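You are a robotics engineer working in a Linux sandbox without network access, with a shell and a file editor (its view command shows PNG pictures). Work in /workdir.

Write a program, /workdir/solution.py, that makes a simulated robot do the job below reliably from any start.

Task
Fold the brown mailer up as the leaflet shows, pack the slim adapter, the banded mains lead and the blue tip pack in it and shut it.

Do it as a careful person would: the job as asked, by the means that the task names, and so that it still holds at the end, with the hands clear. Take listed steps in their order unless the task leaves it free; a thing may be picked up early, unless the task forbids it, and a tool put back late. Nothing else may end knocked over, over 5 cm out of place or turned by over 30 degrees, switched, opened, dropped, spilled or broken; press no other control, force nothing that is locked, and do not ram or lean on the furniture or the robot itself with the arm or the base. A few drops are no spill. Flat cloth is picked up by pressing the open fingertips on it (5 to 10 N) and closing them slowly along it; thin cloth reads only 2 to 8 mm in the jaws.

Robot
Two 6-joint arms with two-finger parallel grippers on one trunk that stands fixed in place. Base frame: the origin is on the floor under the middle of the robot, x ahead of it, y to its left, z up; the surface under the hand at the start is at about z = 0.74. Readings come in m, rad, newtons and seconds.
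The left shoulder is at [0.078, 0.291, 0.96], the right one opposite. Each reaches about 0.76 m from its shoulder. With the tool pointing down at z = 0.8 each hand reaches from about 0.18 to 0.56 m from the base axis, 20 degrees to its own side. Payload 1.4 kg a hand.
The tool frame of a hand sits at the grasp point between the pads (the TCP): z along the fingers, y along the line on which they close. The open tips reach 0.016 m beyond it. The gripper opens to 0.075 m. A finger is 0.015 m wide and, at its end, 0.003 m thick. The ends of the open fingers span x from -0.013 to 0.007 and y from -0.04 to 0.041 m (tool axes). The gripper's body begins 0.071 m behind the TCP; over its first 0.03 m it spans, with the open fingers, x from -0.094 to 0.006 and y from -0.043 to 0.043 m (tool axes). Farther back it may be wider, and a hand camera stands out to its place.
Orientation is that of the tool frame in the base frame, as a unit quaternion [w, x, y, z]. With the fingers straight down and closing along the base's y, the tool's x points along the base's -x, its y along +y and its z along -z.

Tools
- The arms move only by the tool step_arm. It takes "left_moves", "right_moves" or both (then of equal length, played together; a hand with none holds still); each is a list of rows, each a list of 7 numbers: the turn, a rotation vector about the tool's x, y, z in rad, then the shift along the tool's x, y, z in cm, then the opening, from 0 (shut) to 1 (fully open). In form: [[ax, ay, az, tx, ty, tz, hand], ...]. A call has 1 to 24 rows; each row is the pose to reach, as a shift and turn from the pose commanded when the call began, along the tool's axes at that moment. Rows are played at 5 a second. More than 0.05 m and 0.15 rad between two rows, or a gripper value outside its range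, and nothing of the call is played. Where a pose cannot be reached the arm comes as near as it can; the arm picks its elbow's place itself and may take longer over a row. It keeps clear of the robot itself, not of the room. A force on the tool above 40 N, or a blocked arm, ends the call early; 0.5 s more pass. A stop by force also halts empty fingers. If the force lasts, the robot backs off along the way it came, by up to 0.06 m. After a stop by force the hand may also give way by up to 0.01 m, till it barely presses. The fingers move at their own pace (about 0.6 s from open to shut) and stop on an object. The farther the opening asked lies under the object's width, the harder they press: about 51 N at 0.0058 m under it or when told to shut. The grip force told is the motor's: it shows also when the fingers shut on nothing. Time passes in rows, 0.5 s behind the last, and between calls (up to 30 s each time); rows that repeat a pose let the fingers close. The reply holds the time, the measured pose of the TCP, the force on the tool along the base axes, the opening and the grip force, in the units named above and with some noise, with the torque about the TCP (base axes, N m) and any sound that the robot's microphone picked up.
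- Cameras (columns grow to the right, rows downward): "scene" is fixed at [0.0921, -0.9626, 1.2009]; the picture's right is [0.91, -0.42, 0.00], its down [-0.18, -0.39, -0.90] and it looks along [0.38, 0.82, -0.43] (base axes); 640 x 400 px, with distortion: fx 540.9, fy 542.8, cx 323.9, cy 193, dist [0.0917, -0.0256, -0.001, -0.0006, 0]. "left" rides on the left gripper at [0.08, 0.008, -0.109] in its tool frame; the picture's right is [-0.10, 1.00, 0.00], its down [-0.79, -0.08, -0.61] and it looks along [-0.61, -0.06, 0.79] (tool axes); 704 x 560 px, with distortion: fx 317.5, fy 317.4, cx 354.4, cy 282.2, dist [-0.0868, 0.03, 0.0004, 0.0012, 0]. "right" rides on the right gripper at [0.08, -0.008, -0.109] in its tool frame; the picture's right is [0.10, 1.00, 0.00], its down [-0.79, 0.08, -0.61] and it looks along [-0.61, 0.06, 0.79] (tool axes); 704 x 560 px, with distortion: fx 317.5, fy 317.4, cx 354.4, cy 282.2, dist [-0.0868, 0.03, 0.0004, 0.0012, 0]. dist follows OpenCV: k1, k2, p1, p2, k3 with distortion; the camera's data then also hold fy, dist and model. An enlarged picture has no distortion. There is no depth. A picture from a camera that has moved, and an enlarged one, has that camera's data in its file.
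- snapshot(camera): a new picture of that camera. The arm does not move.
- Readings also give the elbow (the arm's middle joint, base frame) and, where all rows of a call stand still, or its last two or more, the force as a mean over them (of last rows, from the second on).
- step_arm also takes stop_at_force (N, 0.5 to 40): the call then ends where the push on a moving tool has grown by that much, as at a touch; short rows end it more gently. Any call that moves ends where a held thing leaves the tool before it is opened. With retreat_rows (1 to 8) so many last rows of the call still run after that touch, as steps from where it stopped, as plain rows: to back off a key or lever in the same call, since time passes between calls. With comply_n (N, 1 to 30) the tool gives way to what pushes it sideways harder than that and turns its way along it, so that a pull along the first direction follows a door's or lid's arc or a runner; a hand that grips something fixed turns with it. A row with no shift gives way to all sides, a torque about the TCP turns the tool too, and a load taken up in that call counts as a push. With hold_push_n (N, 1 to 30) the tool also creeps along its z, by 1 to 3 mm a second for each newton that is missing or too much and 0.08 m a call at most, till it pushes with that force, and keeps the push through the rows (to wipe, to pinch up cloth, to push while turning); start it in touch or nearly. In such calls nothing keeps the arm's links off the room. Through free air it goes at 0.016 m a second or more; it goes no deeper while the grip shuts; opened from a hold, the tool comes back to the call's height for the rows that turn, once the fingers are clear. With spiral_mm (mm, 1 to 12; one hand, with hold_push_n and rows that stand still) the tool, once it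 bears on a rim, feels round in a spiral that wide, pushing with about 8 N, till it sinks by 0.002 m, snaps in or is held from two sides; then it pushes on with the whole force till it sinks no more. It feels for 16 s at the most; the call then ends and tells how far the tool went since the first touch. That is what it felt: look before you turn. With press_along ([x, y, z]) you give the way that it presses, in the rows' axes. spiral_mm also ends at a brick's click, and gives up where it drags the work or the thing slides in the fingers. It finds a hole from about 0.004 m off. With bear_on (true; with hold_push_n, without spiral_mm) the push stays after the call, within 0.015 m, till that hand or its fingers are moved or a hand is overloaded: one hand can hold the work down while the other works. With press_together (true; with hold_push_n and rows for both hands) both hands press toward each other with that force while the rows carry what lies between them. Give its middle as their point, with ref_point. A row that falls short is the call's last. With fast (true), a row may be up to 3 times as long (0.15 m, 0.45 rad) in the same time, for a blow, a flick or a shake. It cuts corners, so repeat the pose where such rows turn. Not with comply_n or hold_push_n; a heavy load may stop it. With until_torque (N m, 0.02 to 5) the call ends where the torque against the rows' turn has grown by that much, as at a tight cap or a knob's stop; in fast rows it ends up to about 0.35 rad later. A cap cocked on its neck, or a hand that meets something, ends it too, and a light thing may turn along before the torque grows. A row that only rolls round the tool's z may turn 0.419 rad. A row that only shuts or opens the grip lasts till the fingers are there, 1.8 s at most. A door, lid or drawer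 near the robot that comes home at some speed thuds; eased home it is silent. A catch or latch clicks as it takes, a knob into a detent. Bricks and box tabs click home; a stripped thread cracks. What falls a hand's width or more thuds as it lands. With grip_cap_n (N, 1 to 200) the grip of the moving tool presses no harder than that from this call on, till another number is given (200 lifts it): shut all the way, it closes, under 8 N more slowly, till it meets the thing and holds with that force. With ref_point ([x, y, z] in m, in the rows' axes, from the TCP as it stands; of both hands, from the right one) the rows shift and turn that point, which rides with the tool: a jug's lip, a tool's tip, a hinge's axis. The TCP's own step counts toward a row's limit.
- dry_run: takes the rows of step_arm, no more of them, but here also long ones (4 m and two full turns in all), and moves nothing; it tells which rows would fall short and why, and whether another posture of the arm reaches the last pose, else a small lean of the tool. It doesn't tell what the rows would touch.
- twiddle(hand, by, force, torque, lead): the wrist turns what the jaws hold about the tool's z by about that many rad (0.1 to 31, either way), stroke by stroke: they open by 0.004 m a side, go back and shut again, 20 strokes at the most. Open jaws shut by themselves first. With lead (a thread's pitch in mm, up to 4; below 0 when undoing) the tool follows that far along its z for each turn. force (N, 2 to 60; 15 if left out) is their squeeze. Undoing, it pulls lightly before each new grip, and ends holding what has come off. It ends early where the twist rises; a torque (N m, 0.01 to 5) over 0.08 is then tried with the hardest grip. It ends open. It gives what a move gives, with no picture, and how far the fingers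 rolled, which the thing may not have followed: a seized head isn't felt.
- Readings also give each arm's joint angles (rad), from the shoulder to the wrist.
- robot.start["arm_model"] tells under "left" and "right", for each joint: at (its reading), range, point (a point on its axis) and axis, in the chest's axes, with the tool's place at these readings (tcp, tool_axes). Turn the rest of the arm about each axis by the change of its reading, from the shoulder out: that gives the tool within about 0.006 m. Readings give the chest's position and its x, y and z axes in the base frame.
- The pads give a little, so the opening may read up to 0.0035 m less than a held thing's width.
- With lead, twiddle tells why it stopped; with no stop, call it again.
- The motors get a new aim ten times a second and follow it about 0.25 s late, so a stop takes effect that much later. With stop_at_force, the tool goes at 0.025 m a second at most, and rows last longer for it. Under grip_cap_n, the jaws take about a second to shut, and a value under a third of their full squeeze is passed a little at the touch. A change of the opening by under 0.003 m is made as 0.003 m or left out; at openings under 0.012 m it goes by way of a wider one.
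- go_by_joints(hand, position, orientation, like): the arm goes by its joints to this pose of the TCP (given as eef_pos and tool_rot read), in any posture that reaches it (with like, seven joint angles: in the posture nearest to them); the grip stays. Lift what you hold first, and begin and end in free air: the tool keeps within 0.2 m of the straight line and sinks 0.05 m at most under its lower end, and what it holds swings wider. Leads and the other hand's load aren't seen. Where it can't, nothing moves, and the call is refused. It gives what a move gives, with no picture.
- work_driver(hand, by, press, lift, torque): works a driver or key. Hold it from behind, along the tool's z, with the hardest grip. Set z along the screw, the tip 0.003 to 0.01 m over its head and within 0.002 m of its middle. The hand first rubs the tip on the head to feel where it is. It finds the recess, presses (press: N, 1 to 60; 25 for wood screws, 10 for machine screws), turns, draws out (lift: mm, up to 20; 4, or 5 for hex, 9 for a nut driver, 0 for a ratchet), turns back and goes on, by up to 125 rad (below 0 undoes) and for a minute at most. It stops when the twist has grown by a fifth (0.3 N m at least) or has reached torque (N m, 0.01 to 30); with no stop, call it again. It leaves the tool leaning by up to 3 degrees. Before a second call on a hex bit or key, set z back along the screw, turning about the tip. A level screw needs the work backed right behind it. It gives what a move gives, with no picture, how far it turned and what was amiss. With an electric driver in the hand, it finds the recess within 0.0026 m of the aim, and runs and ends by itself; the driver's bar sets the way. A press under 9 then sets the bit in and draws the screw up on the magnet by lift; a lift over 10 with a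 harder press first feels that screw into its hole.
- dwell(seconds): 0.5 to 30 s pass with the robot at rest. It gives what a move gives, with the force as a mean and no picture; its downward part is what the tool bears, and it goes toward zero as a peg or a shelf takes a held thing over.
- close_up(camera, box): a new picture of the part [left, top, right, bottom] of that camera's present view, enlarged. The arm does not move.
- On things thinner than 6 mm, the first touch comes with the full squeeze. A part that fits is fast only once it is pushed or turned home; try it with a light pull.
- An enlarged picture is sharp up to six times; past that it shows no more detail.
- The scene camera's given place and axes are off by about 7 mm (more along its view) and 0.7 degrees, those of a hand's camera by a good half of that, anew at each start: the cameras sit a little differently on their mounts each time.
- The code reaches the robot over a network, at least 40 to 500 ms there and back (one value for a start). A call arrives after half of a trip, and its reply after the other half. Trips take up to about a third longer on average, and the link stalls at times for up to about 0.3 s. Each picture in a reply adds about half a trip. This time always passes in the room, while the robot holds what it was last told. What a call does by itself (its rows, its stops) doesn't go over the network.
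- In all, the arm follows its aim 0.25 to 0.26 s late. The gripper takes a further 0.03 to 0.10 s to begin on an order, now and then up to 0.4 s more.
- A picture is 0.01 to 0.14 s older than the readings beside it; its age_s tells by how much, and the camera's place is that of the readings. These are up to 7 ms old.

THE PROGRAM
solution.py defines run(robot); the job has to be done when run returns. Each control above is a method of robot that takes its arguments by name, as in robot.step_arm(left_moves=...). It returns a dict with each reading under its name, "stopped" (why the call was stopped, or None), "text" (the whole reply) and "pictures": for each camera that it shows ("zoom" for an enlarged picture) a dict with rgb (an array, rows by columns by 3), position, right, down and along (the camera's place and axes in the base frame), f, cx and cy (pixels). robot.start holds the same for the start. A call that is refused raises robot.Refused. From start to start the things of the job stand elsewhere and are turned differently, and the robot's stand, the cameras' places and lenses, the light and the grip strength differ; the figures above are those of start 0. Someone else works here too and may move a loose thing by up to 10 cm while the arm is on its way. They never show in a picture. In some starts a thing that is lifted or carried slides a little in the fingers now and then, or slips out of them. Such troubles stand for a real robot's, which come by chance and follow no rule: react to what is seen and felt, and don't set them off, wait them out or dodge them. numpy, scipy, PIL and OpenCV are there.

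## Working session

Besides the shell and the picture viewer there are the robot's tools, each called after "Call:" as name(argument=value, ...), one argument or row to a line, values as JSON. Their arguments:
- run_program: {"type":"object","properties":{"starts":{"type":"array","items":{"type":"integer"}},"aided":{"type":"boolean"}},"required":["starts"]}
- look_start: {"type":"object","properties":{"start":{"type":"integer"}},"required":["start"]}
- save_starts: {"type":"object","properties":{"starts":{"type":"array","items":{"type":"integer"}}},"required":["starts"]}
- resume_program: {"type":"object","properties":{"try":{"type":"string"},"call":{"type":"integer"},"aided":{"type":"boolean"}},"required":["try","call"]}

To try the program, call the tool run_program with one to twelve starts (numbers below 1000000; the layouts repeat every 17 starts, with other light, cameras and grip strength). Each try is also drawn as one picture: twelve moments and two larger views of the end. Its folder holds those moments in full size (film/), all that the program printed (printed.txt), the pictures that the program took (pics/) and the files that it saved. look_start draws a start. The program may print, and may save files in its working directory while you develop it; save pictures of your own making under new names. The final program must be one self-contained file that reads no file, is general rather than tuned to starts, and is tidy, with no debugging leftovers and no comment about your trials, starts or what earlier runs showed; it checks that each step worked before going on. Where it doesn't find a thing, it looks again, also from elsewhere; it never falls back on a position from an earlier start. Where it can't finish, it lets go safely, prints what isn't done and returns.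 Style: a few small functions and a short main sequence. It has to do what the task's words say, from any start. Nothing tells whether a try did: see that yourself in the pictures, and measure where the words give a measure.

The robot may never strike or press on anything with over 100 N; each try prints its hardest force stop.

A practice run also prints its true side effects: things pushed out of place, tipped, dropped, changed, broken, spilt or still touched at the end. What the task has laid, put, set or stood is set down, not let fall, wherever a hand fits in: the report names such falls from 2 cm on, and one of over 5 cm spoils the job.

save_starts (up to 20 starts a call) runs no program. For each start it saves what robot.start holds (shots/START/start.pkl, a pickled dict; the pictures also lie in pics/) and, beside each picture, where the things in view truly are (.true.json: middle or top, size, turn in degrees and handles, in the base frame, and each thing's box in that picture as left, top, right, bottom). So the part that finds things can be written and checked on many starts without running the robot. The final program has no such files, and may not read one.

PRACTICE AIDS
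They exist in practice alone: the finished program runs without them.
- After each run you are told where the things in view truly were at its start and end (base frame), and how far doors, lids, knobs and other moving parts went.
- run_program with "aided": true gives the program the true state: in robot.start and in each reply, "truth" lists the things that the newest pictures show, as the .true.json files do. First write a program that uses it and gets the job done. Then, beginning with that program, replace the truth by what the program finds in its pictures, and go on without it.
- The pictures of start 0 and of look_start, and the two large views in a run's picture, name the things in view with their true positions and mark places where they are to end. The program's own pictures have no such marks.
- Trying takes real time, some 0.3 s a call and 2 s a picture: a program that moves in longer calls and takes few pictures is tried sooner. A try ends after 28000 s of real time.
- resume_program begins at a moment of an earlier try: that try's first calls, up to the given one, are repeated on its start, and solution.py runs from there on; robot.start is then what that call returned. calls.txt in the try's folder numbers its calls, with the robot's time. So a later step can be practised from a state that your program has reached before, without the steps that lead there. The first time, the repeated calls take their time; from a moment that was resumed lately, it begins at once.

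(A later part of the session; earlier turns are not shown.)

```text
truly, at the end (base frame, m): brown mailer right wall top middle [0.364, -0.069, 0.81], turned to 89.7 degrees (shut 90.0, open 0.0); brown mailer left wall top middle [0.38, 0.13, 0.81], turned to 82.9 degrees (shut 90.0, open 0.0); brown mailer right front ear middle [0.329, -0.066, 0.775], turned to 89.6 degrees (shut 90.0, open 0.0); brown mailer right outer wall middle [0.364, -0.073, 0.776], turned to 89.6 degrees (shut 90.0, open 0.0); brown mailer right lid wing middle [0.366, -0.059, 0.782], turned to 93.9 degrees (shut 90.0, open 0.0); brown mailer right inner wall middle [0.364, -0.065, 0.776], turned to 89.7 degrees (shut 90.0, open 0.0); brown mailer left front ear middle [0.344, 0.133, 0.775], turned to 89.6 degrees (shut 90.0, open 0.0); brown mailer left outer wall middle [0.38, 0.134, 0.776], turned to 89.6 degrees (shut 90.0, open 0.0); brown mailer left lid wing middle [0.38, 0.121, 0.782], turned to 93.4 degrees (shut 90.0, open 0.0); brown mailer left inner wall middle [0.38, 0.127, 0.777], turned to 96.5 degrees (shut 90.0, open 0.0); brown mailer lid middle [0.373, 0.031, 0.807], turned to 91.4 degrees (shut 90.0, open 0.0); brown mailer front wall middle [0.308, 0.036, 0.775], turned to 89.3 degrees (shut 90.0, open 0.0); brown mailer tuck flap middle [0.311, 0.035, 0.774], turned to 88.2 degrees (shut 90.0, open 0.0); brown mailer back wall middle [0.435, 0.026, 0.776], turned to 90.7 degrees (shut 90.0, open 0.0); tape measure middle [0.395, 0.525, 0.773], turned -20.0 degrees; sticky notes middle [0.59, 0.39, 0.765], turned -104.0 degrees
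truly, parts that move: brown mailer right outer wall turns from 90 (shut) to 0 (open) degrees: 0 at the start, -0.1 to 90.4 on the way, 89.6 at the end; brown mailer right front ear turns from 90 (shut) to 0 (open) degrees: -0 at the start, -76.3 to 161.6 on the way, 89.6 at the end; brown mailer right wall top turns from 90 (shut) to 0 (open) degrees: 0 at the start, -0.8 to 98.9 on the way, 89.7 at the end; brown mailer front wall turns from 90 (shut) to 0 (open) degrees: 0 at the start, 0 to 160.8 on the way, 89.3 at the end; brown mailer right back ear turns from 90 (shut) to 0 (open) degrees: 0 at the start, -0.1 to 172 on the way, 89.6 at the end; brown mailer right inner wall turns from 90 (shut) to 0 (open) degrees: 0 at the start, 0 to 109 on the way, 89.7 at the end; brown mailer back wall turns from 90 (shut) to 0 (open) degrees: -0 at the start, -0.1 to 91.1 on the way, 90.7 at the end; brown mailer right lid wing turns from 90 (shut) to 0 (open) degrees: 0 at the start, 0 to 172 on the way, 93.9 at the end
The mailer is folded, packed and shut.

start 58: the program ran to its end; ended at 958 s after 505 calls; force stops 0; side effects: none; picture: runs/146_start58/film.png
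truly, at the start (base frame, m): brown mailer middle [0.348, -0.08, 0.741], turned -88.0 degrees; slim adapter middle [0.368, 0.275, 0.753], turned -109.0 degrees; brown mailer inside top [0.352, -0.08, 0.743], turned -88.0 degrees; banded mains lead middle [0.486, 0.251, 0.749], turned 69.0 degrees; blue tip pack middle [0.344, -0.424, 0.749], turned -116.0 degrees; brown mailer left inner wall middle [0.341, 0.132, 0.741], turned to 0.0 degrees (shut 90.0, open 0.0); brown mailer right outer wall middle [0.352, -0.217, 0.741], turned to 0.0 degrees (shut 90.0, open 0.0); brown mailer left wall top middle [0.342, 0.095, 0.741], turned to 0.0 degrees (shut 90.0, open 0.0); brown mailer right wall top middle [0.353, -0.254, 0.741], turned to 0.0 degrees (shut 90.0, open 0.0); brown mailer right back ear middle [0.449, -0.205, 0.741], turned to 0.0 degrees (shut 90.0, open 0.0); brown mailer left outer wall middle [0.343, 0.058, 0.741], turned to 0.0 degrees (shut 90.0, open 0.0); brown mailer right front ear middle [0.255, -0.212, 0.741], turned to -0.0 degrees (shut 90.0, open 0.0); brown mailer right inner wall middle [0.355, -0.291, 0.741], turned to 0.0 degrees (shut 90.0, open 0.0); brown mailer back wall middle [0.446, -0.076, 0.741], turned to -0.0 degrees (shut 90.0, open 0.0); brown mailer left back ear middle [0.44, 0.052, 0.741], turned to 0.0 degrees (shut 90.0, open 0.0); brown mailer front wall middle [0.25, -0.083, 0.741], turned to 0.0 degrees (shut 90.0, open 0.0)
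truly, at the end (base frame, m): brown mailer right wall top middle [0.398, -0.111, 0.81], turned to 88.4 degrees (shut 90.0, open 0.0); brown mailer left wall top middle [0.395, 0.09, 0.81], turned to 88.4 degrees (shut 90.0, open 0.0); brown mailer right front ear middle [0.363, -0.111, 0.775], turned to 89.6 degrees (shut 90.0, open 0.0); brown mailer right outer wall middle [0.398, -0.114, 0.776], turned to 89.6 degrees (shut 90.0, open 0.0); brown mailer right lid wing middle [0.399, -0.1, 0.782], turned to 94.5 degrees (shut 90.0, open 0.0); brown mailer right inner wall middle [0.398, -0.107, 0.776], turned to 91.0 degrees (shut 90.0, open 0.0); brown mailer left front ear middle [0.36, 0.089, 0.775], turned to 89.6 degrees (shut 90.0, open 0.0); brown mailer left outer wall middle [0.395, 0.093, 0.776], turned to 89.6 degrees (shut 90.0, open 0.0); brown mailer left lid wing middle [0.396, 0.08, 0.782], turned to 94.8 degrees (shut 90.0, open 0.0); brown mailer left inner wall middle [0.395, 0.086, 0.776], turned to 91.0 degrees (shut 90.0, open 0.0); brown mailer lid middle [0.398, -0.01, 0.807], turned to 91.5 degrees (shut 90.0, open 0.0); brown mailer front wall middle [0.332, -0.011, 0.775], turned to 89.3 degrees (shut 90.0, open 0.0); brown mailer tuck flap middle [0.336, -0.011, 0.774], turned to 88.1 degrees (shut 90.0, open 0.0); brown mailer back wall middle [0.46, -0.009, 0.776], turned to 90.6 degrees (shut 90.0, open 0.0); sticky notes middle [0.59, 0.34, 0.765], turned -104.0 degrees; tape measure middle [0.395, 0.475, 0.773], turned -20.0 degrees
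truly, parts that move: brown mailer left inner wall turns from 90 (shut) to 0 (open) degrees: 0 at the start, 0 to 109.9 on the way, 91 at the end; brown mailer right outer wall turns from 90 (shut) to 0 (open) degrees: 0 at the start, -0.1 to 90.4 on the way, 89.6 at the end; brown mailer left wall top turns from 90 (shut) to 0 (open) degrees: 0 at the start, -1 to 99.1 on the way, 88.4 at the end; brown mailer right wall top turns from 90 (shut) to 0 (open) degrees: 0 at the start, -0.9 to 99 on the way, 88.4 at the end; brown mailer right back ear turns from 90 (shut) to 0 (open) degrees: 0 at the start, 0 to 172 on the way, 89.6 at the end; brown mailer left outer wall turns from 90 (shut) to 0 (open) degrees: 0 at the start, -0.1 to 90.4 on the way, 89.6 at the end; brown mailer right front ear turns from 90 (shut) to 0 (open) degrees: -0 at the start, -77.7 to 158.3 on the way, 89.6 at the end; brown mailer right inner wall turns from 90 (shut) to 0 (open) degrees: 0 at the start, 0 to 106.7 on the way, 91 at the end
The mailer is folded, packed and shut.

start 60: the program ran to its end; ended at 818 s after 515 calls; force stops 0; side effects: none; picture: runs/146_start60/film.png
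truly, at the start (base frame, m): brown mailer middle [0.352, -0.076, 0.741], turned -104.0 degrees; slim adapter middle [0.37, 0.348, 0.753], turned -65.0 degrees; brown mailer inside top [0.356, -0.077, 0.743], turned -104.0 degrees; banded mains lead middle [0.645, 0.092, 0.749], turned 14.0 degrees; blue tip pack middle [0.432, -0.449, 0.749], turned -12.0 degrees; brown mailer left front ear middle [0.289, 0.072, 0.741], turned to -0.0 degrees (shut 90.0, open 0.0); brown mailer right outer wall middle [0.319, -0.21, 0.741], turned to 0.0 degrees (shut 90.0, open 0.0); brown mailer right front ear middle [0.227, -0.178, 0.741], turned to -0.0 degrees (shut 90.0, open 0.0); brown mailer right wall top middle [0.31, -0.246, 0.741], turned to 0.0 degrees (shut 90.0, open 0.0); brown mailer front wall middle [0.257, -0.053, 0.741], turned to 0.0 degrees (shut 90.0, open 0.0); brown mailer right inner wall middle [0.301, -0.282, 0.741], turned to 0.0 degrees (shut 90.0, open 0.0); brown mailer left outer wall middle [0.385, 0.057, 0.741], turned to 0.0 degrees (shut 90.0, open 0.0); brown mailer right back ear middle [0.415, -0.225, 0.741], turned to 0.0 degrees (shut 90.0, open 0.0); brown mailer left wall top middle [0.394, 0.093, 0.741], turned to 0.0 degrees (shut 90.0, open 0.0); brown mailer left inner wall middle [0.403, 0.129, 0.741], turned to 0.0 degrees (shut 90.0, open 0.0); brown mailer back wall middle [0.447, -0.1, 0.741], turned to -0.0 degrees (shut 90.0, open 0.0)
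truly, at the end (base frame, m): brown mailer right wall top middle [0.376, -0.106, 0.81], turned to 89.3 degrees (shut 90.0, open 0.0); brown mailer left wall top middle [0.392, 0.093, 0.809], turned to 90.5 degrees (shut 90.0, open 0.0); brown mailer right front ear middle [0.341, -0.104, 0.775], turned to 89.6 degrees (shut 90.0, open 0.0); brown mailer right outer wall middle [0.376, -0.11, 0.776], turned to 89.6 degrees (shut 90.0, open 0.0); brown mailer right lid wing middle [0.378, -0.097, 0.782], turned to 93.5 degrees (shut 90.0, open 0.0); brown mailer right inner wall middle [0.376, -0.103, 0.776], turned to 90.0 degrees (shut 90.0, open 0.0); brown mailer left front ear middle [0.356, 0.096, 0.775], turned to 89.6 degrees (shut 90.0, open 0.0); brown mailer left outer wall middle [0.392, 0.097, 0.776], turned to 89.6 degrees (shut 90.0, open 0.0); brown mailer left lid wing middle [0.392, 0.084, 0.782], turned to 92.9 degrees (shut 90.0, open 0.0); brown mailer left inner wall middle [0.392, 0.09, 0.776], turned to 88.9 degrees (shut 90.0, open 0.0); brown mailer lid middle [0.385, -0.007, 0.807], turned to 91.3 degrees (shut 90.0, open 0.0); brown mailer front wall middle [0.32, -0.001, 0.775], turned to 89.3 degrees (shut 90.0, open 0.0); brown mailer tuck flap middle [0.323, -0.002, 0.774], turned to 88.3 degrees (shut 90.0, open 0.0); brown mailer back wall middle [0.447, -0.011, 0.776], turned to 90.8 degrees (shut 90.0, open 0.0); tape measure middle [0.495, 0.475, 0.773], turned -20.0 degrees; sticky notes middle [0.69, 0.34, 0.765], turned -104.0 degrees
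truly, parts that move: brown mailer left front ear turns from 90 (shut) to 0 (open) degrees: -0 at the start, -77.4 to 162.1 on the way, 89.6 at the end; brown mailer right outer wall turns from 90 (shut) to 0 (open) degrees: 0 at the start, -0.1 to 90.4 on the way, 89.6 at the end; brown mailer right front ear turns from 90 (shut) to 0 (open) degrees: -0 at the start, -77.4 to 161 on the way, 89.6 at the end; brown mailer right wall top turns from 90 (shut) to 0 (open) degrees: 0 at the start, -1 to 99.2 on the way, 89.3 at the end; brown mailer front wall turns from 90 (shut) to 0 (open) degrees: 0 at the start, 0 to 161.1 on the way, 89.3 at the end; brown mailer right inner wall turns from 90 (shut) to 0 (open) degrees: 0 at the start, 0 to 110 on the way, 90 at the end; brown mailer left outer wall turns from 90 (shut) to 0 (open) degrees: 0 at the start, -0.1 to 90.5 on the way, 89.6 at the end; brown mailer right back ear turns from 90 (shut) to 0 (open) degrees: 0 at the start, 0 to 172 on the way, 89.6 at the end
pack: stopped in row 1 (right hand): the held thing left the tool; the commanded pose is now the measured one
The mailer is folded, packed and shut.

start 65: the program ran to its end; ended at 834 s after 533 calls; force stops 0; side effects: none; picture: runs/146_start65/film.png
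truly, at the start (base frame, m): brown mailer middle [0.412, 0.002, 0.741], turned -98.0 degrees; slim adapter middle [0.333, 0.317, 0.753], turned -158.0 degrees; brown mailer inside top [0.416, 0.001, 0.743], turned -98.0 degrees; banded mains lead middle [0.585, 0.225, 0.749], turned 165.0 degrees; blue tip pack middle [0.345, -0.379, 0.749], turned 79.0 degrees; brown mailer right front ear middle [0.299, -0.113, 0.741], turned to -0.0 degrees (shut 90.0, open 0.0); brown mailer right outer wall middle [0.394, -0.135, 0.741], turned to 0.0 degrees (shut 90.0, open 0.0); brown mailer right wall top middle [0.389, -0.172, 0.741], turned to 0.0 degrees (shut 90.0, open 0.0); brown mailer right inner wall middle [0.384, -0.208, 0.741], turned to 0.0 degrees (shut 90.0, open 0.0); brown mailer front wall middle [0.315, 0.015, 0.741], turned to 0.0 degrees (shut 90.0, open 0.0); brown mailer left front ear middle [0.333, 0.142, 0.741], turned to -0.0 degrees (shut 90.0, open 0.0); brown mailer left outer wall middle [0.43, 0.138, 0.741], turned to 0.0 degrees (shut 90.0, open 0.0); brown mailer right back ear middle [0.491, -0.139, 0.741], turned to 0.0 degrees (shut 90.0, open 0.0); brown mailer left wall top middle [0.435, 0.175, 0.741], turned to 0.0 degrees (shut 90.0, open 0.0); brown mailer left inner wall middle [0.44, 0.211, 0.741], turned to 0.0 degrees (shut 90.0, open 0.0); brown mailer back wall middle [0.509, -0.011, 0.741], turned to -0.0 degrees (shut 90.0, open 0.0)
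truly, at the end (base frame, m): brown mailer right wall top middle [0.39, -0.092, 0.81], turned to 90.1 degrees (shut 90.0, open 0.0); brown mailer left wall top middle [0.396, 0.108, 0.81], turned to 87.1 degrees (shut 90.0, open 0.0); brown mailer right front ear middle [0.355, -0.091, 0.775], turned to 89.6 degrees (shut 90.0, open 0.0); brown mailer left front ear middle [0.36, 0.109, 0.775], turned to 89.6 degrees (shut 90.0, open 0.0); brown mailer right outer wall middle [0.39, -0.095, 0.776], turned to 89.6 degrees (shut 90.0, open 0.0); brown mailer right lid wing middle [0.391, -0.082, 0.782], turned to 93.3 degrees (shut 90.0, open 0.0); brown mailer right inner wall middle [0.39, -0.088, 0.776], turned to 89.3 degrees (shut 90.0, open 0.0); brown mailer left outer wall middle [0.396, 0.112, 0.776], turned to 89.6 degrees (shut 90.0, open 0.0); brown mailer left lid wing middle [0.396, 0.099, 0.782], turned to 93.3 degrees (shut 90.0, open 0.0); brown mailer left inner wall middle [0.396, 0.105, 0.776], turned to 92.3 degrees (shut 90.0, open 0.0); brown mailer lid middle [0.394, 0.008, 0.807], turned to 91.3 degrees (shut 90.0, open 0.0); brown mailer front wall middle [0.329, 0.01, 0.775], turned to 89.3 degrees (shut 90.0, open 0.0); brown mailer tuck flap middle [0.332, 0.01, 0.774], turned to 88.3 degrees (shut 90.0, open 0.0); brown mailer back wall middle [0.457, 0.006, 0.776], turned to 90.8 degrees (shut 90.0, open 0.0); sticky notes middle [0.592, 0.396, 0.765], turned -104.0 degrees; sticky notes middle [0.591, 0.394, 0.755], turned -95.0 degrees
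truly, parts that move: brown mailer right front ear turns from 90 (shut) to 0 (open) degrees: -0 at the start, -76.3 to 165.1 on the way, 89.6 at the end; brown mailer right outer wall turns from 90 (shut) to 0 (open) degrees: 0 at the start, -0.1 to 90.4 on the way, 89.6 at the end; brown mailer right wall top turns from 90 (shut) to 0 (open) degrees: 0 at the start, -1.2 to 99.4 on the way, 90.1 at the end; brown mailer right inner wall turns from 90 (shut) to 0 (open) degrees: 0 at the start, 0 to 100.1 on the way, 89.3 at the end; brown mailer front wall turns from 90 (shut) to 0 (open) degrees: 0 at the start, 0 to 160.9 on the way, 89.3 at the end; brown mailer left front ear turns from 90 (shut) to 0 (open) degrees: -0 at the start, -76.3 to 161.7 on the way, 89.6 at the end; brown mailer left outer wall turns from 90 (shut) to 0 (open) degrees: 0 at the start, -0.1 to 90.4 on the way, 89.6 at the end; brown mailer right back ear turns from 90 (shut) to 0 (open) degrees: 0 at the start, 0 to 172 on the way, 89.6 at the end
The mailer is folded, packed and shut.

start 68: the program ran to its end; ended at 1048 s after 618 calls; force stops 1, the hardest at 40 N; side effects: none; picture: runs/146_start68/film.png
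truly, at the start (base frame, m): brown mailer middle [0.366, -0.027, 0.741], turned -78.0 degrees; slim adapter middle [0.411, 0.278, 0.753], turned -7.0 degrees; brown mailer inside top [0.37, -0.026, 0.743], turned -78.0 degrees; banded mains lead middle [0.544, 0.354, 0.749], turned -165.0 degrees; blue tip pack middle [0.369, -0.336, 0.749], turned -59.0 degrees; brown mailer right front ear middle [0.299, -0.173, 0.741], turned to -0.0 degrees (shut 90.0, open 0.0); brown mailer right outer wall middle [0.395, -0.161, 0.741], turned to 0.0 degrees (shut 90.0, open 0.0); brown mailer front wall middle [0.27, -0.047, 0.741], turned to 0.0 degrees (shut 90.0, open 0.0); brown mailer right wall top middle [0.403, -0.197, 0.741], turned to 0.0 degrees (shut 90.0, open 0.0); brown mailer left inner wall middle [0.321, 0.18, 0.741], turned to 0.0 degrees (shut 90.0, open 0.0); brown mailer right inner wall middle [0.411, -0.233, 0.741], turned to 0.0 degrees (shut 90.0, open 0.0); brown mailer left wall top middle [0.328, 0.144, 0.741], turned to 0.0 degrees (shut 90.0, open 0.0); brown mailer left outer wall middle [0.336, 0.108, 0.741], turned to 0.0 degrees (shut 90.0, open 0.0); brown mailer right back ear middle [0.488, -0.132, 0.741], turned to 0.0 degrees (shut 90.0, open 0.0); brown mailer left back ear middle [0.433, 0.12, 0.741], turned to 0.0 degrees (shut 90.0, open 0.0); brown mailer back wall middle [0.462, -0.006, 0.741], turned to -0.0 degrees (shut 90.0, open 0.0)
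truly, at the end (base frame, m): brown mailer middle [0.42, 0.041, 0.741], turned -83.0 degrees; slim adapter middle [0.415, 0.091, 0.756], turned 3.0 degrees; brown mailer inside top [0.424, 0.041, 0.743], turned -83.0 degrees; banded mains lead middle [0.422, 0.04, 0.752], turned -173.0 degrees; blue tip pack middle [0.412, -0.009, 0.752], turned 7.0 degrees; brown mailer left lid wing middle [0.451, 0.136, 0.874], turned to 91.4 degrees (shut 90.0, open 0.0); brown mailer right lid wing middle [0.472, -0.045, 0.874], turned to 91.9 degrees (shut 90.0, open 0.0); brown mailer right wall top middle [0.431, -0.059, 0.81], turned to 81.4 degrees (shut 90.0, open 0.0); brown mailer left wall top middle [0.408, 0.14, 0.809], turned to 93.7 degrees (shut 90.0, open 0.0); brown mailer right front ear middle [0.396, -0.063, 0.774], turned to 89.6 degrees (shut 90.0, open 0.0); brown mailer left front ear middle [0.373, 0.136, 0.774], turned to 89.6 degrees (shut 90.0, open 0.0); brown mailer right outer wall middle [0.431, -0.062, 0.776], turned to 89.6 degrees (shut 90.0, open 0.0); brown mailer right inner wall middle [0.431, -0.055, 0.777], turned to 97.9 degrees (shut 90.0, open 0.0); brown mailer left outer wall middle [0.408, 0.144, 0.776], turned to 89.6 degrees (shut 90.0, open 0.0); brown mailer left inner wall middle [0.409, 0.137, 0.776], turned to 85.7 degrees (shut 90.0, open 0.0); brown mailer tuck flap middle [0.464, 0.046, 0.951], turned to 58.6 degrees (shut 90.0, open 0.0)
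truly, parts that move: brown mailer right front ear turns from 90 (shut) to 0 (open) degrees: -0 at the start, -75.1 to 161.2 on the way, 89.6 at the end; brown mailer right outer wall turns from 90 (shut) to 0 (open) degrees: 0 at the start, -0.1 to 90.4 on the way, 89.6 at the end; brown mailer front wall turns from 90 (shut) to 0 (open) degrees: 0 at the start, 0 to 160.6 on the way, 89.7 at the end; brown mailer right wall top turns from 90 (shut) to 0 (open) degrees: 0 at the start, -1 to 96.6 on the way, 81.4 at the end; brown mailer left inner wall turns from 90 (shut) to 0 (open) degrees: 0 at the start, 0 to 105.1 on the way, 85.7 at the end; brown mailer right inner wall turns from 90 (shut) to 0 (open) degrees: 0 at the start, 0 to 111.3 on the way, 97.9 at the end; brown mailer left wall top turns from 90 (shut) to 0 (open) degrees: 0 at the start, -1.2 to 99.1 on the way, 93.7 at the end; brown mailer left outer wall turns from 90 (shut) to 0 (open) degrees: 0 at the start, -0.3 to 90.4 on the way, 89.6 at the end
fold_back_ear: stopped in row 6 (right hand): the force on the tool passed its limit at 40 N (the readings are from after the stop); the commanded pose is now the measured one
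lower_lid: a place is out of the right hand's reach
lower_lid: a place is out of the right hand's reach
lower_lid: a place is out of the right hand's reach
lower_lid: a place is out of the right hand's reach
lower_lid: the jaws do not hold the card
Stopped because the step "lower lid" would not work. The mailer is not shut.
```

```bash
cd /workdir; cp solution.py dev/final_v146.py; rm -rf dev/src_v146; cp -r src dev/src_v146; cat src/i_lid.py src/e_track.py
```

```text
# ---------------------------------------------------------------- the lid

def on_lid(panel, x, y, z=1.5, **angles):
    """Where a point of the flat blank lies when the back wall stands, with the lid's creases at these angles."""
    return carry(panel_poses({'back': 90, **angles})[panel], (x, y, z))


def bend_wings(*hands):
    """Take both wings and bend them in as far as the hands can."""
    def wing(hand, angle, x=125):
        return astride(hand, 'right wing', x, 200 + .55 * (x - 125), 60, {'back': 90, 'right wing': angle})

    move(*(h.to(h.at(210, 0, 185, aim(0, 50, 10)), wing(h, 5, 185), grip=52) for h in hands), pace=BRISK, hold=0)
    move(*(h.to(wing(h, 5)) for h in hands), pace=12)
    move(*(h.to(grip=0) for h in hands), hold=3)
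    feel_card(hands)
    move(*(h.to(*(wing(h, angle) for angle in (20, 35, 50, 65)), push=(0, 0, -2, 0, 0, -160)) for h in hands), hold=0)
    for hand in hands:
        hand.go(*(wing(hand, angle) for angle in (80, 96, 112)))
        hand.go(*(wing(hand, angle) for angle in (96, 80, 62)), push=0, pace=(20, 8), hold=0)
    move(*(h.to(grip=30) for h in hands), hold=2)
    move(*(h.to(wing(h, 62, 175), h.at(165, 15, 170, aim(-45, 55, 20))) for h in hands), pace=BRISK, hold=0)


def crease_wings(*hands):
    """Push both wings over onto the lid and pinch them there; they spring back square."""
    def jaws(x, ahead, grip, push=None, **how):
        move(*(h.to(h.at(x, 62.5 - ahead, 142.5, aim(0, 55, 0), grip / 2), grip=grip, push=push) for h in hands),
             ramp=True, **how)

    jaws(160, 33, 60, pace=BRISK, hold=0)
    jaws(122, 33, 55, pace=12)
    for x, ahead, grip, force in (100, 37, 52, 2), (85, 36, 44, 3.5), (66, 30, 35, 3), (64, 12, 16, 1):
        jaws(x, ahead, grip, -force * X, pace=8, least=3)
    move(*(h.to(h.at(64, 61, 142.5, aim(0, 55, 0)), grip=0, push=0) for h in hands), squeeze=25, hold=4)
    feel_card(hands, 2)
    hands[0].cell.mailer.angles.update({f'{hand.name} wing': 94 for hand in hands})
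    jaws(66, 36, 44, squeeze=200, least=3, hold=0)
    jaws(125, 40, 55, pace=15, hold=0)
    move(*(h.to(h.at(190, 0, 170, aim(-30, 40, 15))) for h in hands), pace=BRISK, hold=0)


def bend_tuck(hand):
    """Take the tuck from above, bend it forward as far as the wrist goes and push it on with the upper finger."""
    start = max(11, hand.cell.mailer.angles['tuck'])

    def tuck(angle, y=288, slant=25):
        return astride(hand, 'tuck', 0, y, slant, {'back': 90, 'tuck': angle})

    def upon(angle, lean, grip):
        return hand.at(*on_lid('tuck', 0, 294, 0, lid=2, tuck=angle), turn(X, lean) @ aim(0, 25, 0), -grip / 2)

    hand.go(hand.at(170, -40, 220, aim(-45, 15, 22)), hand.at(50, 10, 280, aim(0, 28, 22)), tuck(start, 330, 33),
            grip=OPEN, pace=BRISK, hold=0)
    hand.go(tuck(start), pace=12)
    hand.go(grip=0, hold=3)
    feel_card([hand])
    hand.go(*map(tuck, np.linspace(start, 86, 5)[1:]), push=(0, 0, -4, 120), pace=(20, 4.6))
    for angle, lean, grip in (96, 84, 16), (116, 76, FINGER):
        hand.go(upon(angle, lean, grip), grip=grip, push=(0, 2, -7), ramp=True, pace=6, least=4)
    hand.go(tuck(72), tuck(58), push=0, hold=0)
    hand.go(tuck(58, 335), hand.at(190, -20, 230, aim(-10, 30, 30)), pace=BRISK, hold=0)


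def raise_lid(hand):
    """Stand a half-shut lid up again, with slanting fingers under the edge of its tuck."""
    helper, tool, holder = hand.other, aim(0, 22, 40), aim(-90, 50, 10)
    start, bent = (hand.cell.mailer.angles[name] for name in ('lid', 'tuck'))
    aside = helper.at(150, -45, 120, holder)

    def under(lid, ahead=0):
        return hand.at(*on_lid('tuck', 0, 318, lid=lid, tuck=bent) + 20 * tool[:, 2] + (ahead - 8) * Y, tool)

    move(hand.to(hand.at(120, -90, 200, tool), frame((-20, 0, 30)) @ under(start, -14), grip=0),
         helper.to(aside, grip=0), pace=BRISK, hold=0)
    press(helper, 97, -40, holder, 12, WALL)
    hand.go(under(start, -14), under(start), *map(under, np.linspace(start, -25, 7)[1:]), pace=12)
    hand.go(under(10, -40), hand.at(150, -40, 230, tool), hold=0)
    lift(helper, 25)
    helper.go(aside, hold=0)


def ready_lid(hand):
    """Make ready to lower the lid once more. Its crease is limp by now, so the other hand props a wing."""
    helper, cell = hand.other, hand.cell
    raise_lid(hand)
    look(cell, {'lid': 0, 'tuck': 50})
    if cell.mailer.angles['lid'] > 18:
        raise Trouble('the lid would not stand up again')
    bend_tuck(hand)
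    look(cell, {'lid': 0, 'tuck': 65})
    helper.go(helper.at(160, -35, 150, aim(0, 55, 0)), grip=0, pace=BRISK, hold=0)
    helper.go(*(helper.at(x, y, 126, aim(0, 55, 0)) for x, y in ((78, -30), (78, -10))), pace=12, hold=0)


def on_edge(hand, lid, tuck, gap, off=0):
    """The pose and opening with one fingertip on the tuck and the other this far from the lid."""
    back = max(-4, lid - 28)
    grip = min(OPEN, polar(tuck, 42)[1] / polar(lid - back)[0] + gap)
    tip = on_lid('tuck', 0, 298, off, lid=lid, tuck=tuck) + turn(X, back) @ (5 * Z)
    return hand.at(*tip, turn(X, back) @ aim(0, 46, 0), grip / 2), grip


def lower_lid(hand):
    """Curl the tuck under, hold it so against the lid and swing it in behind the front wall."""
    if hand.cell.attempt:
        ready_lid(hand)
    start, bent = (hand.cell.mailer.angles[name] for name in ('lid', 'tuck'))

    def bear(pose, grip, ahead, down):
        hand.go(pose, grip=grip, push=(0, ahead, -down), ramp=True, pace=8)

    def on_top(lid):
        return hand.at(*on_lid('lid', 0, 203, 0, lid=lid), aim(0, 30, 0), -FINGER)

    above, opening = on_edge(hand, start, bent, 15, -22)
    hand.go(hand.at(150, 20, 260, aim(0, 30, 20)), frame((20, -10, 20)) @ above, above,
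            grip=opening, pace=BRISK, hold=0)
    hand.go(on_edge(hand, start, bent, 15, -5)[0], pace=10)
    for lid, tuck, gap, *force in ((9, 72, 13, 0, 1.2), (11, 92, 13, .7, 2.5), (9, 110, 10, 1, 3.5),
                                   (12, 117, 4, 0, 4.3)):
        bear(*on_edge(hand, max(lid, start), max(tuck, bent), gap), *force)
    if hand.cell.attempt:
        hand.other.go(*(hand.other.at(x, -25, z, aim(0, 55, 0)) for x, z in ((95, 126), (180, 160))), hold=0)
    for lid, *force in (26, 0, 4.3), (40, .4, 3.8), (55, .8, 3.3), (69, 1, 3.3):
        bear(*on_edge(hand, lid, 118, 4), *force)
    for lid in 76, 86:
        bear(on_top(lid), OPEN, -1, 5.5)
    hand.go(on_top(76), push=0, pace=6, hold=0)
    hand.go(frame(90 * Z) @ hand.goal(), hold=0)


def press_lid(hand):
    """Press the lid home."""
    tool = aim(0, 20, 10)
    hand.go(hand.at(25, -30, 135, tool), grip=0, pace=BRISK, hold=2)
    for y, z, force in (-34, 98, 2), (-38, 85, 3), (-40, 75, 4), (-40, 70, 6), (-40, 70, 12):
        hand.go(hand.at(25, y, z, tool), push=-force * Z, pace=8)
    hand.go(push=-2 * Z, least=3)
    hand.go(hand.at(25, -40, 120, tool), push=0, pace=8)



# ---------------------------------------------------------------- following the mailer

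SLABS = [np.array([(x, y, z) for x, y in panel.corners for z in (0, CARD)]) for panel in PANELS.values()]
SLAB_POINTS, SLAB_PANEL = np.vstack(SLABS), np.repeat(np.arange(len(SLABS)), [len(slab) for slab in SLABS])
SLAB_ENDS = np.cumsum([len(slab) for slab in SLABS])[:-1]


def folded(points, panels, angles):
    """Where points of the flat blank, on the panels with these numbers, lie in the mailer's frame."""
    poses = panel_poses(angles)
    poses = np.array([poses[name] for name in PANELS])[panels]
    return np.einsum('nij,nj->ni', poses[:, :3, :3], points) + poses[:, :3, 3]


def card_evidence(picture):
    """1 on card, -1 beside it, and 0 on what is dark enough to be a hand."""
    brown = picture.brownness()
    return (picture.clear * (brown - (1 - brown) * (against_table(picture)[0] > .5))).astype(np.float32)


def edge_evidence(picture):
    """Near 1 along the card's cut edges."""
    shade = np.log(picture.grey)
    slope = np.hypot(cv2.Sobel(shade, -1, 1, 0), cv2.Sobel(shade, -1, 0, 1))
    return cv2.GaussianBlur(np.minimum(slope / .5, 1) * picture.clear, (0, 0), 1.5)


class View:
    """A picture, ready to be compared with shapes that the mailer may have."""

    def __init__(self, picture):
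        self.picture, self.camera = picture, picture.camera()
        self.card, self.edges = card_evidence(picture), edge_evidence(picture)

    def within(self, image, corners):
        return sum_within(image, np.split(self.picture.project(corners, self.camera), SLAB_ENDS))

    def along(self, points):
        return sample(self.edges, self.picture.project(points, self.camera)[None]).sum()


def fit_mailer(pictures, pose, angles, loose):
    """The pose and the loose creases' angles that fit the pictures best; None if they don't show the mailer.

    `angles` are those from before; `loose` gives those that are now expected.
    """
    views, names = [View(picture) for picture in pictures], list(loose)
    rims = np.isin(RIM_PANEL, [list(PANELS).index(name) for name in loose])
    points, panels = np.r_[SLAB_POINTS, RIM_POINTS[rims]], np.r_[SLAB_PANEL, RIM_PANEL[rims]]
    expected = np.array(list(loose.values()), float)

    def state(x):
        return pose @ frame((*x[:2], 0), turn(Z, x[2])), {**angles, **dict(zip(loose, x[3:]))}

    def shape(x):
        place, folds = state(x)
        return np.split(carry(place, folded(points, panels, folds)), [len(SLAB_POINTS)])

    def likeness(x):
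        corners, edges = shape(x)
        return (sum(view.within(view.card, corners) + 20 * view.along(edges) for view in views)
                - 3 * np.abs(x[3:] - expected).sum())

    def shifted(x):
        return np.r_[climb(lambda shift: likeness(np.r_[shift, x[3:]]), x[:3], np.array([16, 16, 8]), 2), x[3:]]

    def refolded(x):
        for i in [*range(3, len(x))] * 2:
            trials = x[i], angles[names[i - 3]], *range(0, 125, 5)
            x = max((np.r_[x[:i], angle, x[i + 1:]] for angle in trials), key=likeness)
        return x

    x = np.r_[0, 0, 0, expected]
    x = max(refolded(shifted(x)), shifted(refolded(x)), key=likeness)
    x = climb(likeness, x, np.r_[4, 4, 2, np.full(len(loose), 4)], 3)
    card = sum(view.within(view.card, shape(x)[0]) for view in views)
    seen = sum(view.within(abs(view.card), shape(x)[0]) for view in views)
    return state(x) if card > .7 * seen > 5000 else None


def look(cell, expected=(), hands=()):
    """Rest the hands and see where the mailer stands, and how far the creases are folded that should now be so."""
    mailer, hands = cell.mailer, hands or cell.hands
    expected = dict(expected, front=dict(expected).get('front', mailer.angles['front']))
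    for shift in (0, 0, 0), (0, 0, 45), (30, 0, 20):
        rest(*hands, shift=shift)
        found = fit_mailer([snapshot(hand) for hand in hands], mailer.pose, mailer.angles, expected)
        for hand in hands:
            hand.anchor()
        if found:
            mailer.pose, mailer.angles = found
            return
    raise Trouble('the mailer was lost from sight')
```

View /workdir/runs/146_start68/film.png

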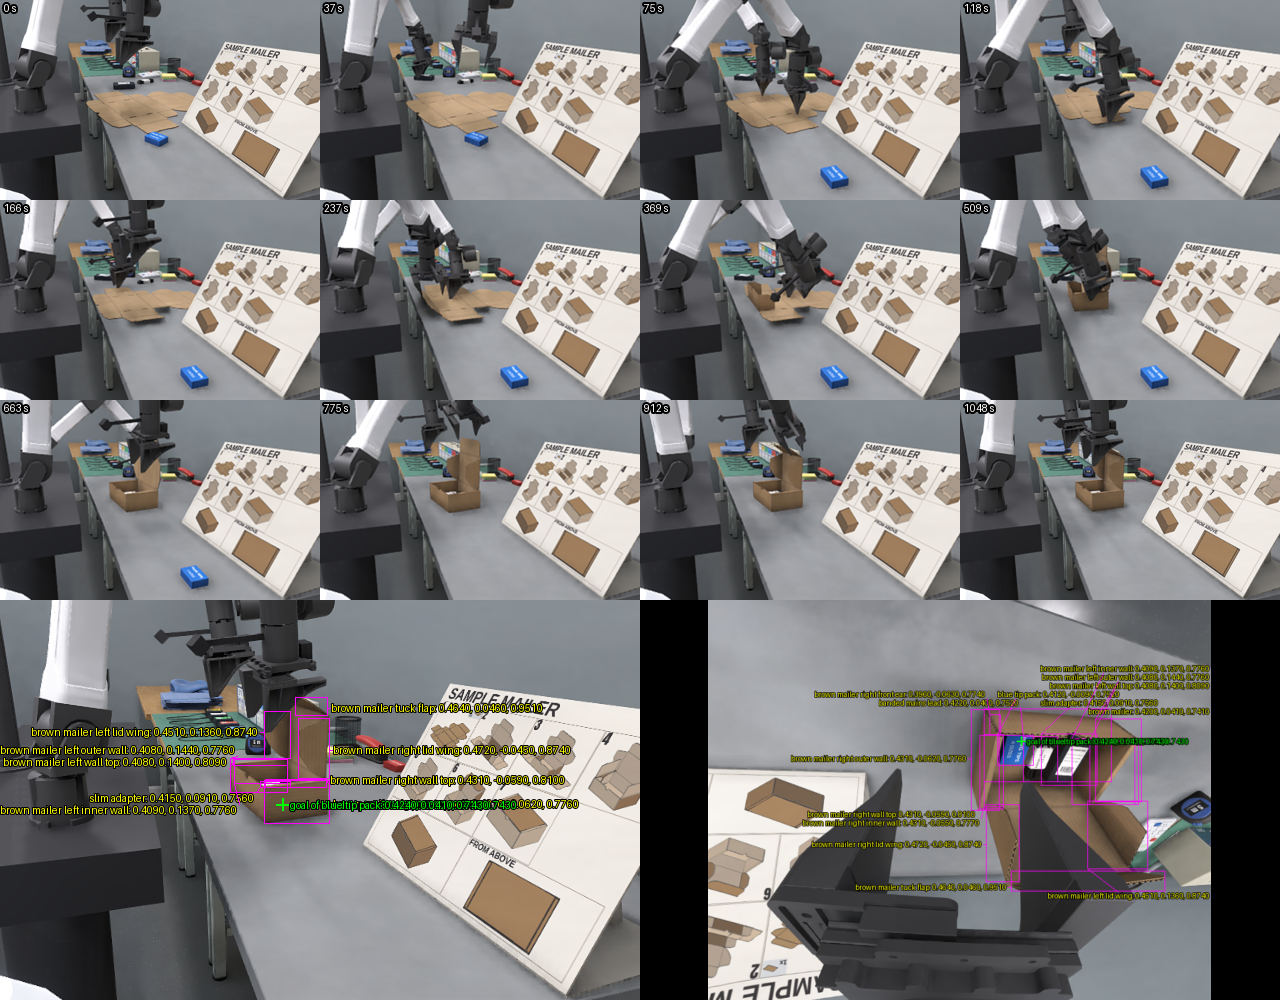

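```bash
cd /workdir; wc -l src/*.py; cat src/z_cell.py; cat runs/146_start68/printed.txt | tail -30
```

```text
   82 src/a_base.py
  259 src/b_arm.py
   63 src/c_card.py
  246 src/d_vision.py
  132 src/e_things.py
   95 src/e_track.py
  119 src/f_setup.py
  198 src/g_pack.py
  297 src/h_fold.py
  142 src/i_lid.py
  128 src/z_cell.py
 1761 total

# ---------------------------------------------------------------- the job

class Cell:
    """The robot with its two hands, and what is known of the mailer."""

    def __init__(self, robot):
        self.robot, self.reply, self.mailer = robot, robot.start, Mailer()
        self.left, self.right = Hand(self, 'left'), Hand(self, 'right')
        self.hands = self.left, self.right
        self.rounds = []          # sightings of the flat blank
        self.places = {}          # where each thing was last seen
        self.taken = None         # the map's cells that are not free table
        self.station = STATIONS[0]    # the pose at which the mailer is folded
        self.load = None          # the grasp of the thing that is being carried, and where it came from
        self.attempt = 0          # how often the present step has been tried before
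        self.clicks = 0           # how many have been heard

    def call(self, control, **arguments):
        try:
            reply = getattr(self.robot, control)(**arguments)
        except self.robot.Refused as refusal:
            raise Trouble(str(refusal))
        if 'left_eef_pos' in reply:
            self.reply = reply
            self.clicks += reply['text'].count('click')
        return reply


def let_go(cell):
    """Put back what is being carried; then ease off, loosen both grips and draw the hands away."""
    load, cell.load = cell.load, None
    if load:
        put_back(*load)
    move(*(h.to(push=0, relax=True) for h in cell.hands), least=2, hold=0)
    move(*(h.to(grip=min(OPEN, h.width + 20)) for h in cell.hands), hold=2)
    for hand in cell.hands:
        x, _, z = hand.where()
        if z < 170 or x < 130:
            backed = hand.goal() @ frame(-50 * Z)
            hand.go(backed, frame(max(25, 90 - z) * Z) @ backed, hold=0)
    rest(*cell.hands)


def attempt(cell, action, *arguments):
    """Do one action; if it runs into trouble, let go. Whether it ran through."""
    try:
        action(*arguments)
    except Trouble as trouble:
        print(f'{action.__name__}: {trouble}')
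        let_go(cell)
        return False
    return True


def ensure(action, hands, creases, clicks=0):
    """Repeat a folding action until it is seen and heard to be done.

    `creases` gives their least and usual angles; an action without any goes by what it feels.
    """
    cell = hands[0].cell
    clicks += cell.clicks
    creases = {name if name in PANELS else f'{hand.name} {name}': pair
               for hand in hands for name, pair in creases.items()}
    for cell.attempt in range(5):
        felt = attempt(cell, action, *hands)
        look(cell, {name: usual for name, (_, usual) in creases.items()})
        seen = all(cell.mailer.angles[name] >= least for name, (least, _) in creases.items())
        if (seen if creases else felt) and (cell.clicks >= clicks or cell.attempt > 1):
            return
    raise Trouble(f'the step "{action.__name__.replace("_", " ")}" would not work')


def see_to(cell, thing, action, done):
    """Repeat an action on a thing until it is seen to be done."""
    for cell.attempt in range(8):
        if done(cell, thing):
            return
        attempt(cell, action, cell, thing)
    raise Trouble(f'could not {action.__name__} the {thing.name}')


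def fold_mailer(cell):
    left, right = [cell.left], [cell.right]
    survey(cell)
    square_blank(cell)
    rest(*cell.hands)
    for hand in right, left:
        ensure(prise_flap, hand, {'inner wall': (11, 15)})
        ensure(prise_back_ear, hand, {'back ear': (12, 15)})
    ensure(prise_front, right, {'front': (7, 11)})
    ensure(raise_front, right, {'front': (77, 86), 'left front ear': (-90, -36), 'right front ear': (-90, -36)})
    for hand in right, left:
        ensure(fold_front_ear, hand, {'front ear': (78, 87)})
    ensure(right_front, right, {'front': (81, 87)})
    for hand in right, left:
        ensure(fold_back_ear, hand, {'back ear': (82, 90)})
    for hand in right, left:
        ensure(fold_side, hand, {'outer wall': (83, 90), 'wall top': (0, 81), 'inner wall': (0, 98), 'back': (75, 90),
                                 'floor': (-90, 0)}, clicks=2)
    ensure(seat_walls, cell.hands, {})


def pack_things(cell):
    for thing in THINGS:
        see_to(cell, thing, pack, packed)


def shut_mailer(cell):
    ensure(bend_wings, cell.hands, {'wing': (40, 57)})
    ensure(crease_wings, cell.hands, {})
    ensure(bend_tuck, [cell.right], {'tuck': (48, 59), 'lid': (-20, 2)})
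    ensure(lower_lid, [cell.right], {'lid': (60, 88), 'tuck': (80, 98)})
    ensure(press_lid, [cell.right], {'lid': (86, 91), 'tuck': (80, 98)})


def run(robot):
    cell = Cell(robot)
    to_do = {'folded': fold_mailer, 'packed': pack_things, 'shut': shut_mailer}
    try:
        for done, stage in list(to_do.items()):
            stage(cell)
            del to_do[done]
        print('The mailer is folded, packed and shut.')
    except Trouble as trouble:
        with suppress(Trouble):
            let_go(cell)
        print(f'Stopped because {trouble}. The mailer is not {", not ".join(to_do)}.')
fold_back_ear: stopped in row 6 (right hand): the force on the tool passed its limit at 40 N (the readings are from after the stop); the commanded pose is now the measured one
lower_lid: a place is out of the right hand's reach
lower_lid: a place is out of the right hand's reach
lower_lid: a place is out of the right hand's reach
lower_lid: a place is out of the right hand's reach
lower_lid: the jaws do not hold the card
Stopped because the step "lower lid" would not work. The mailer is not shut.
```

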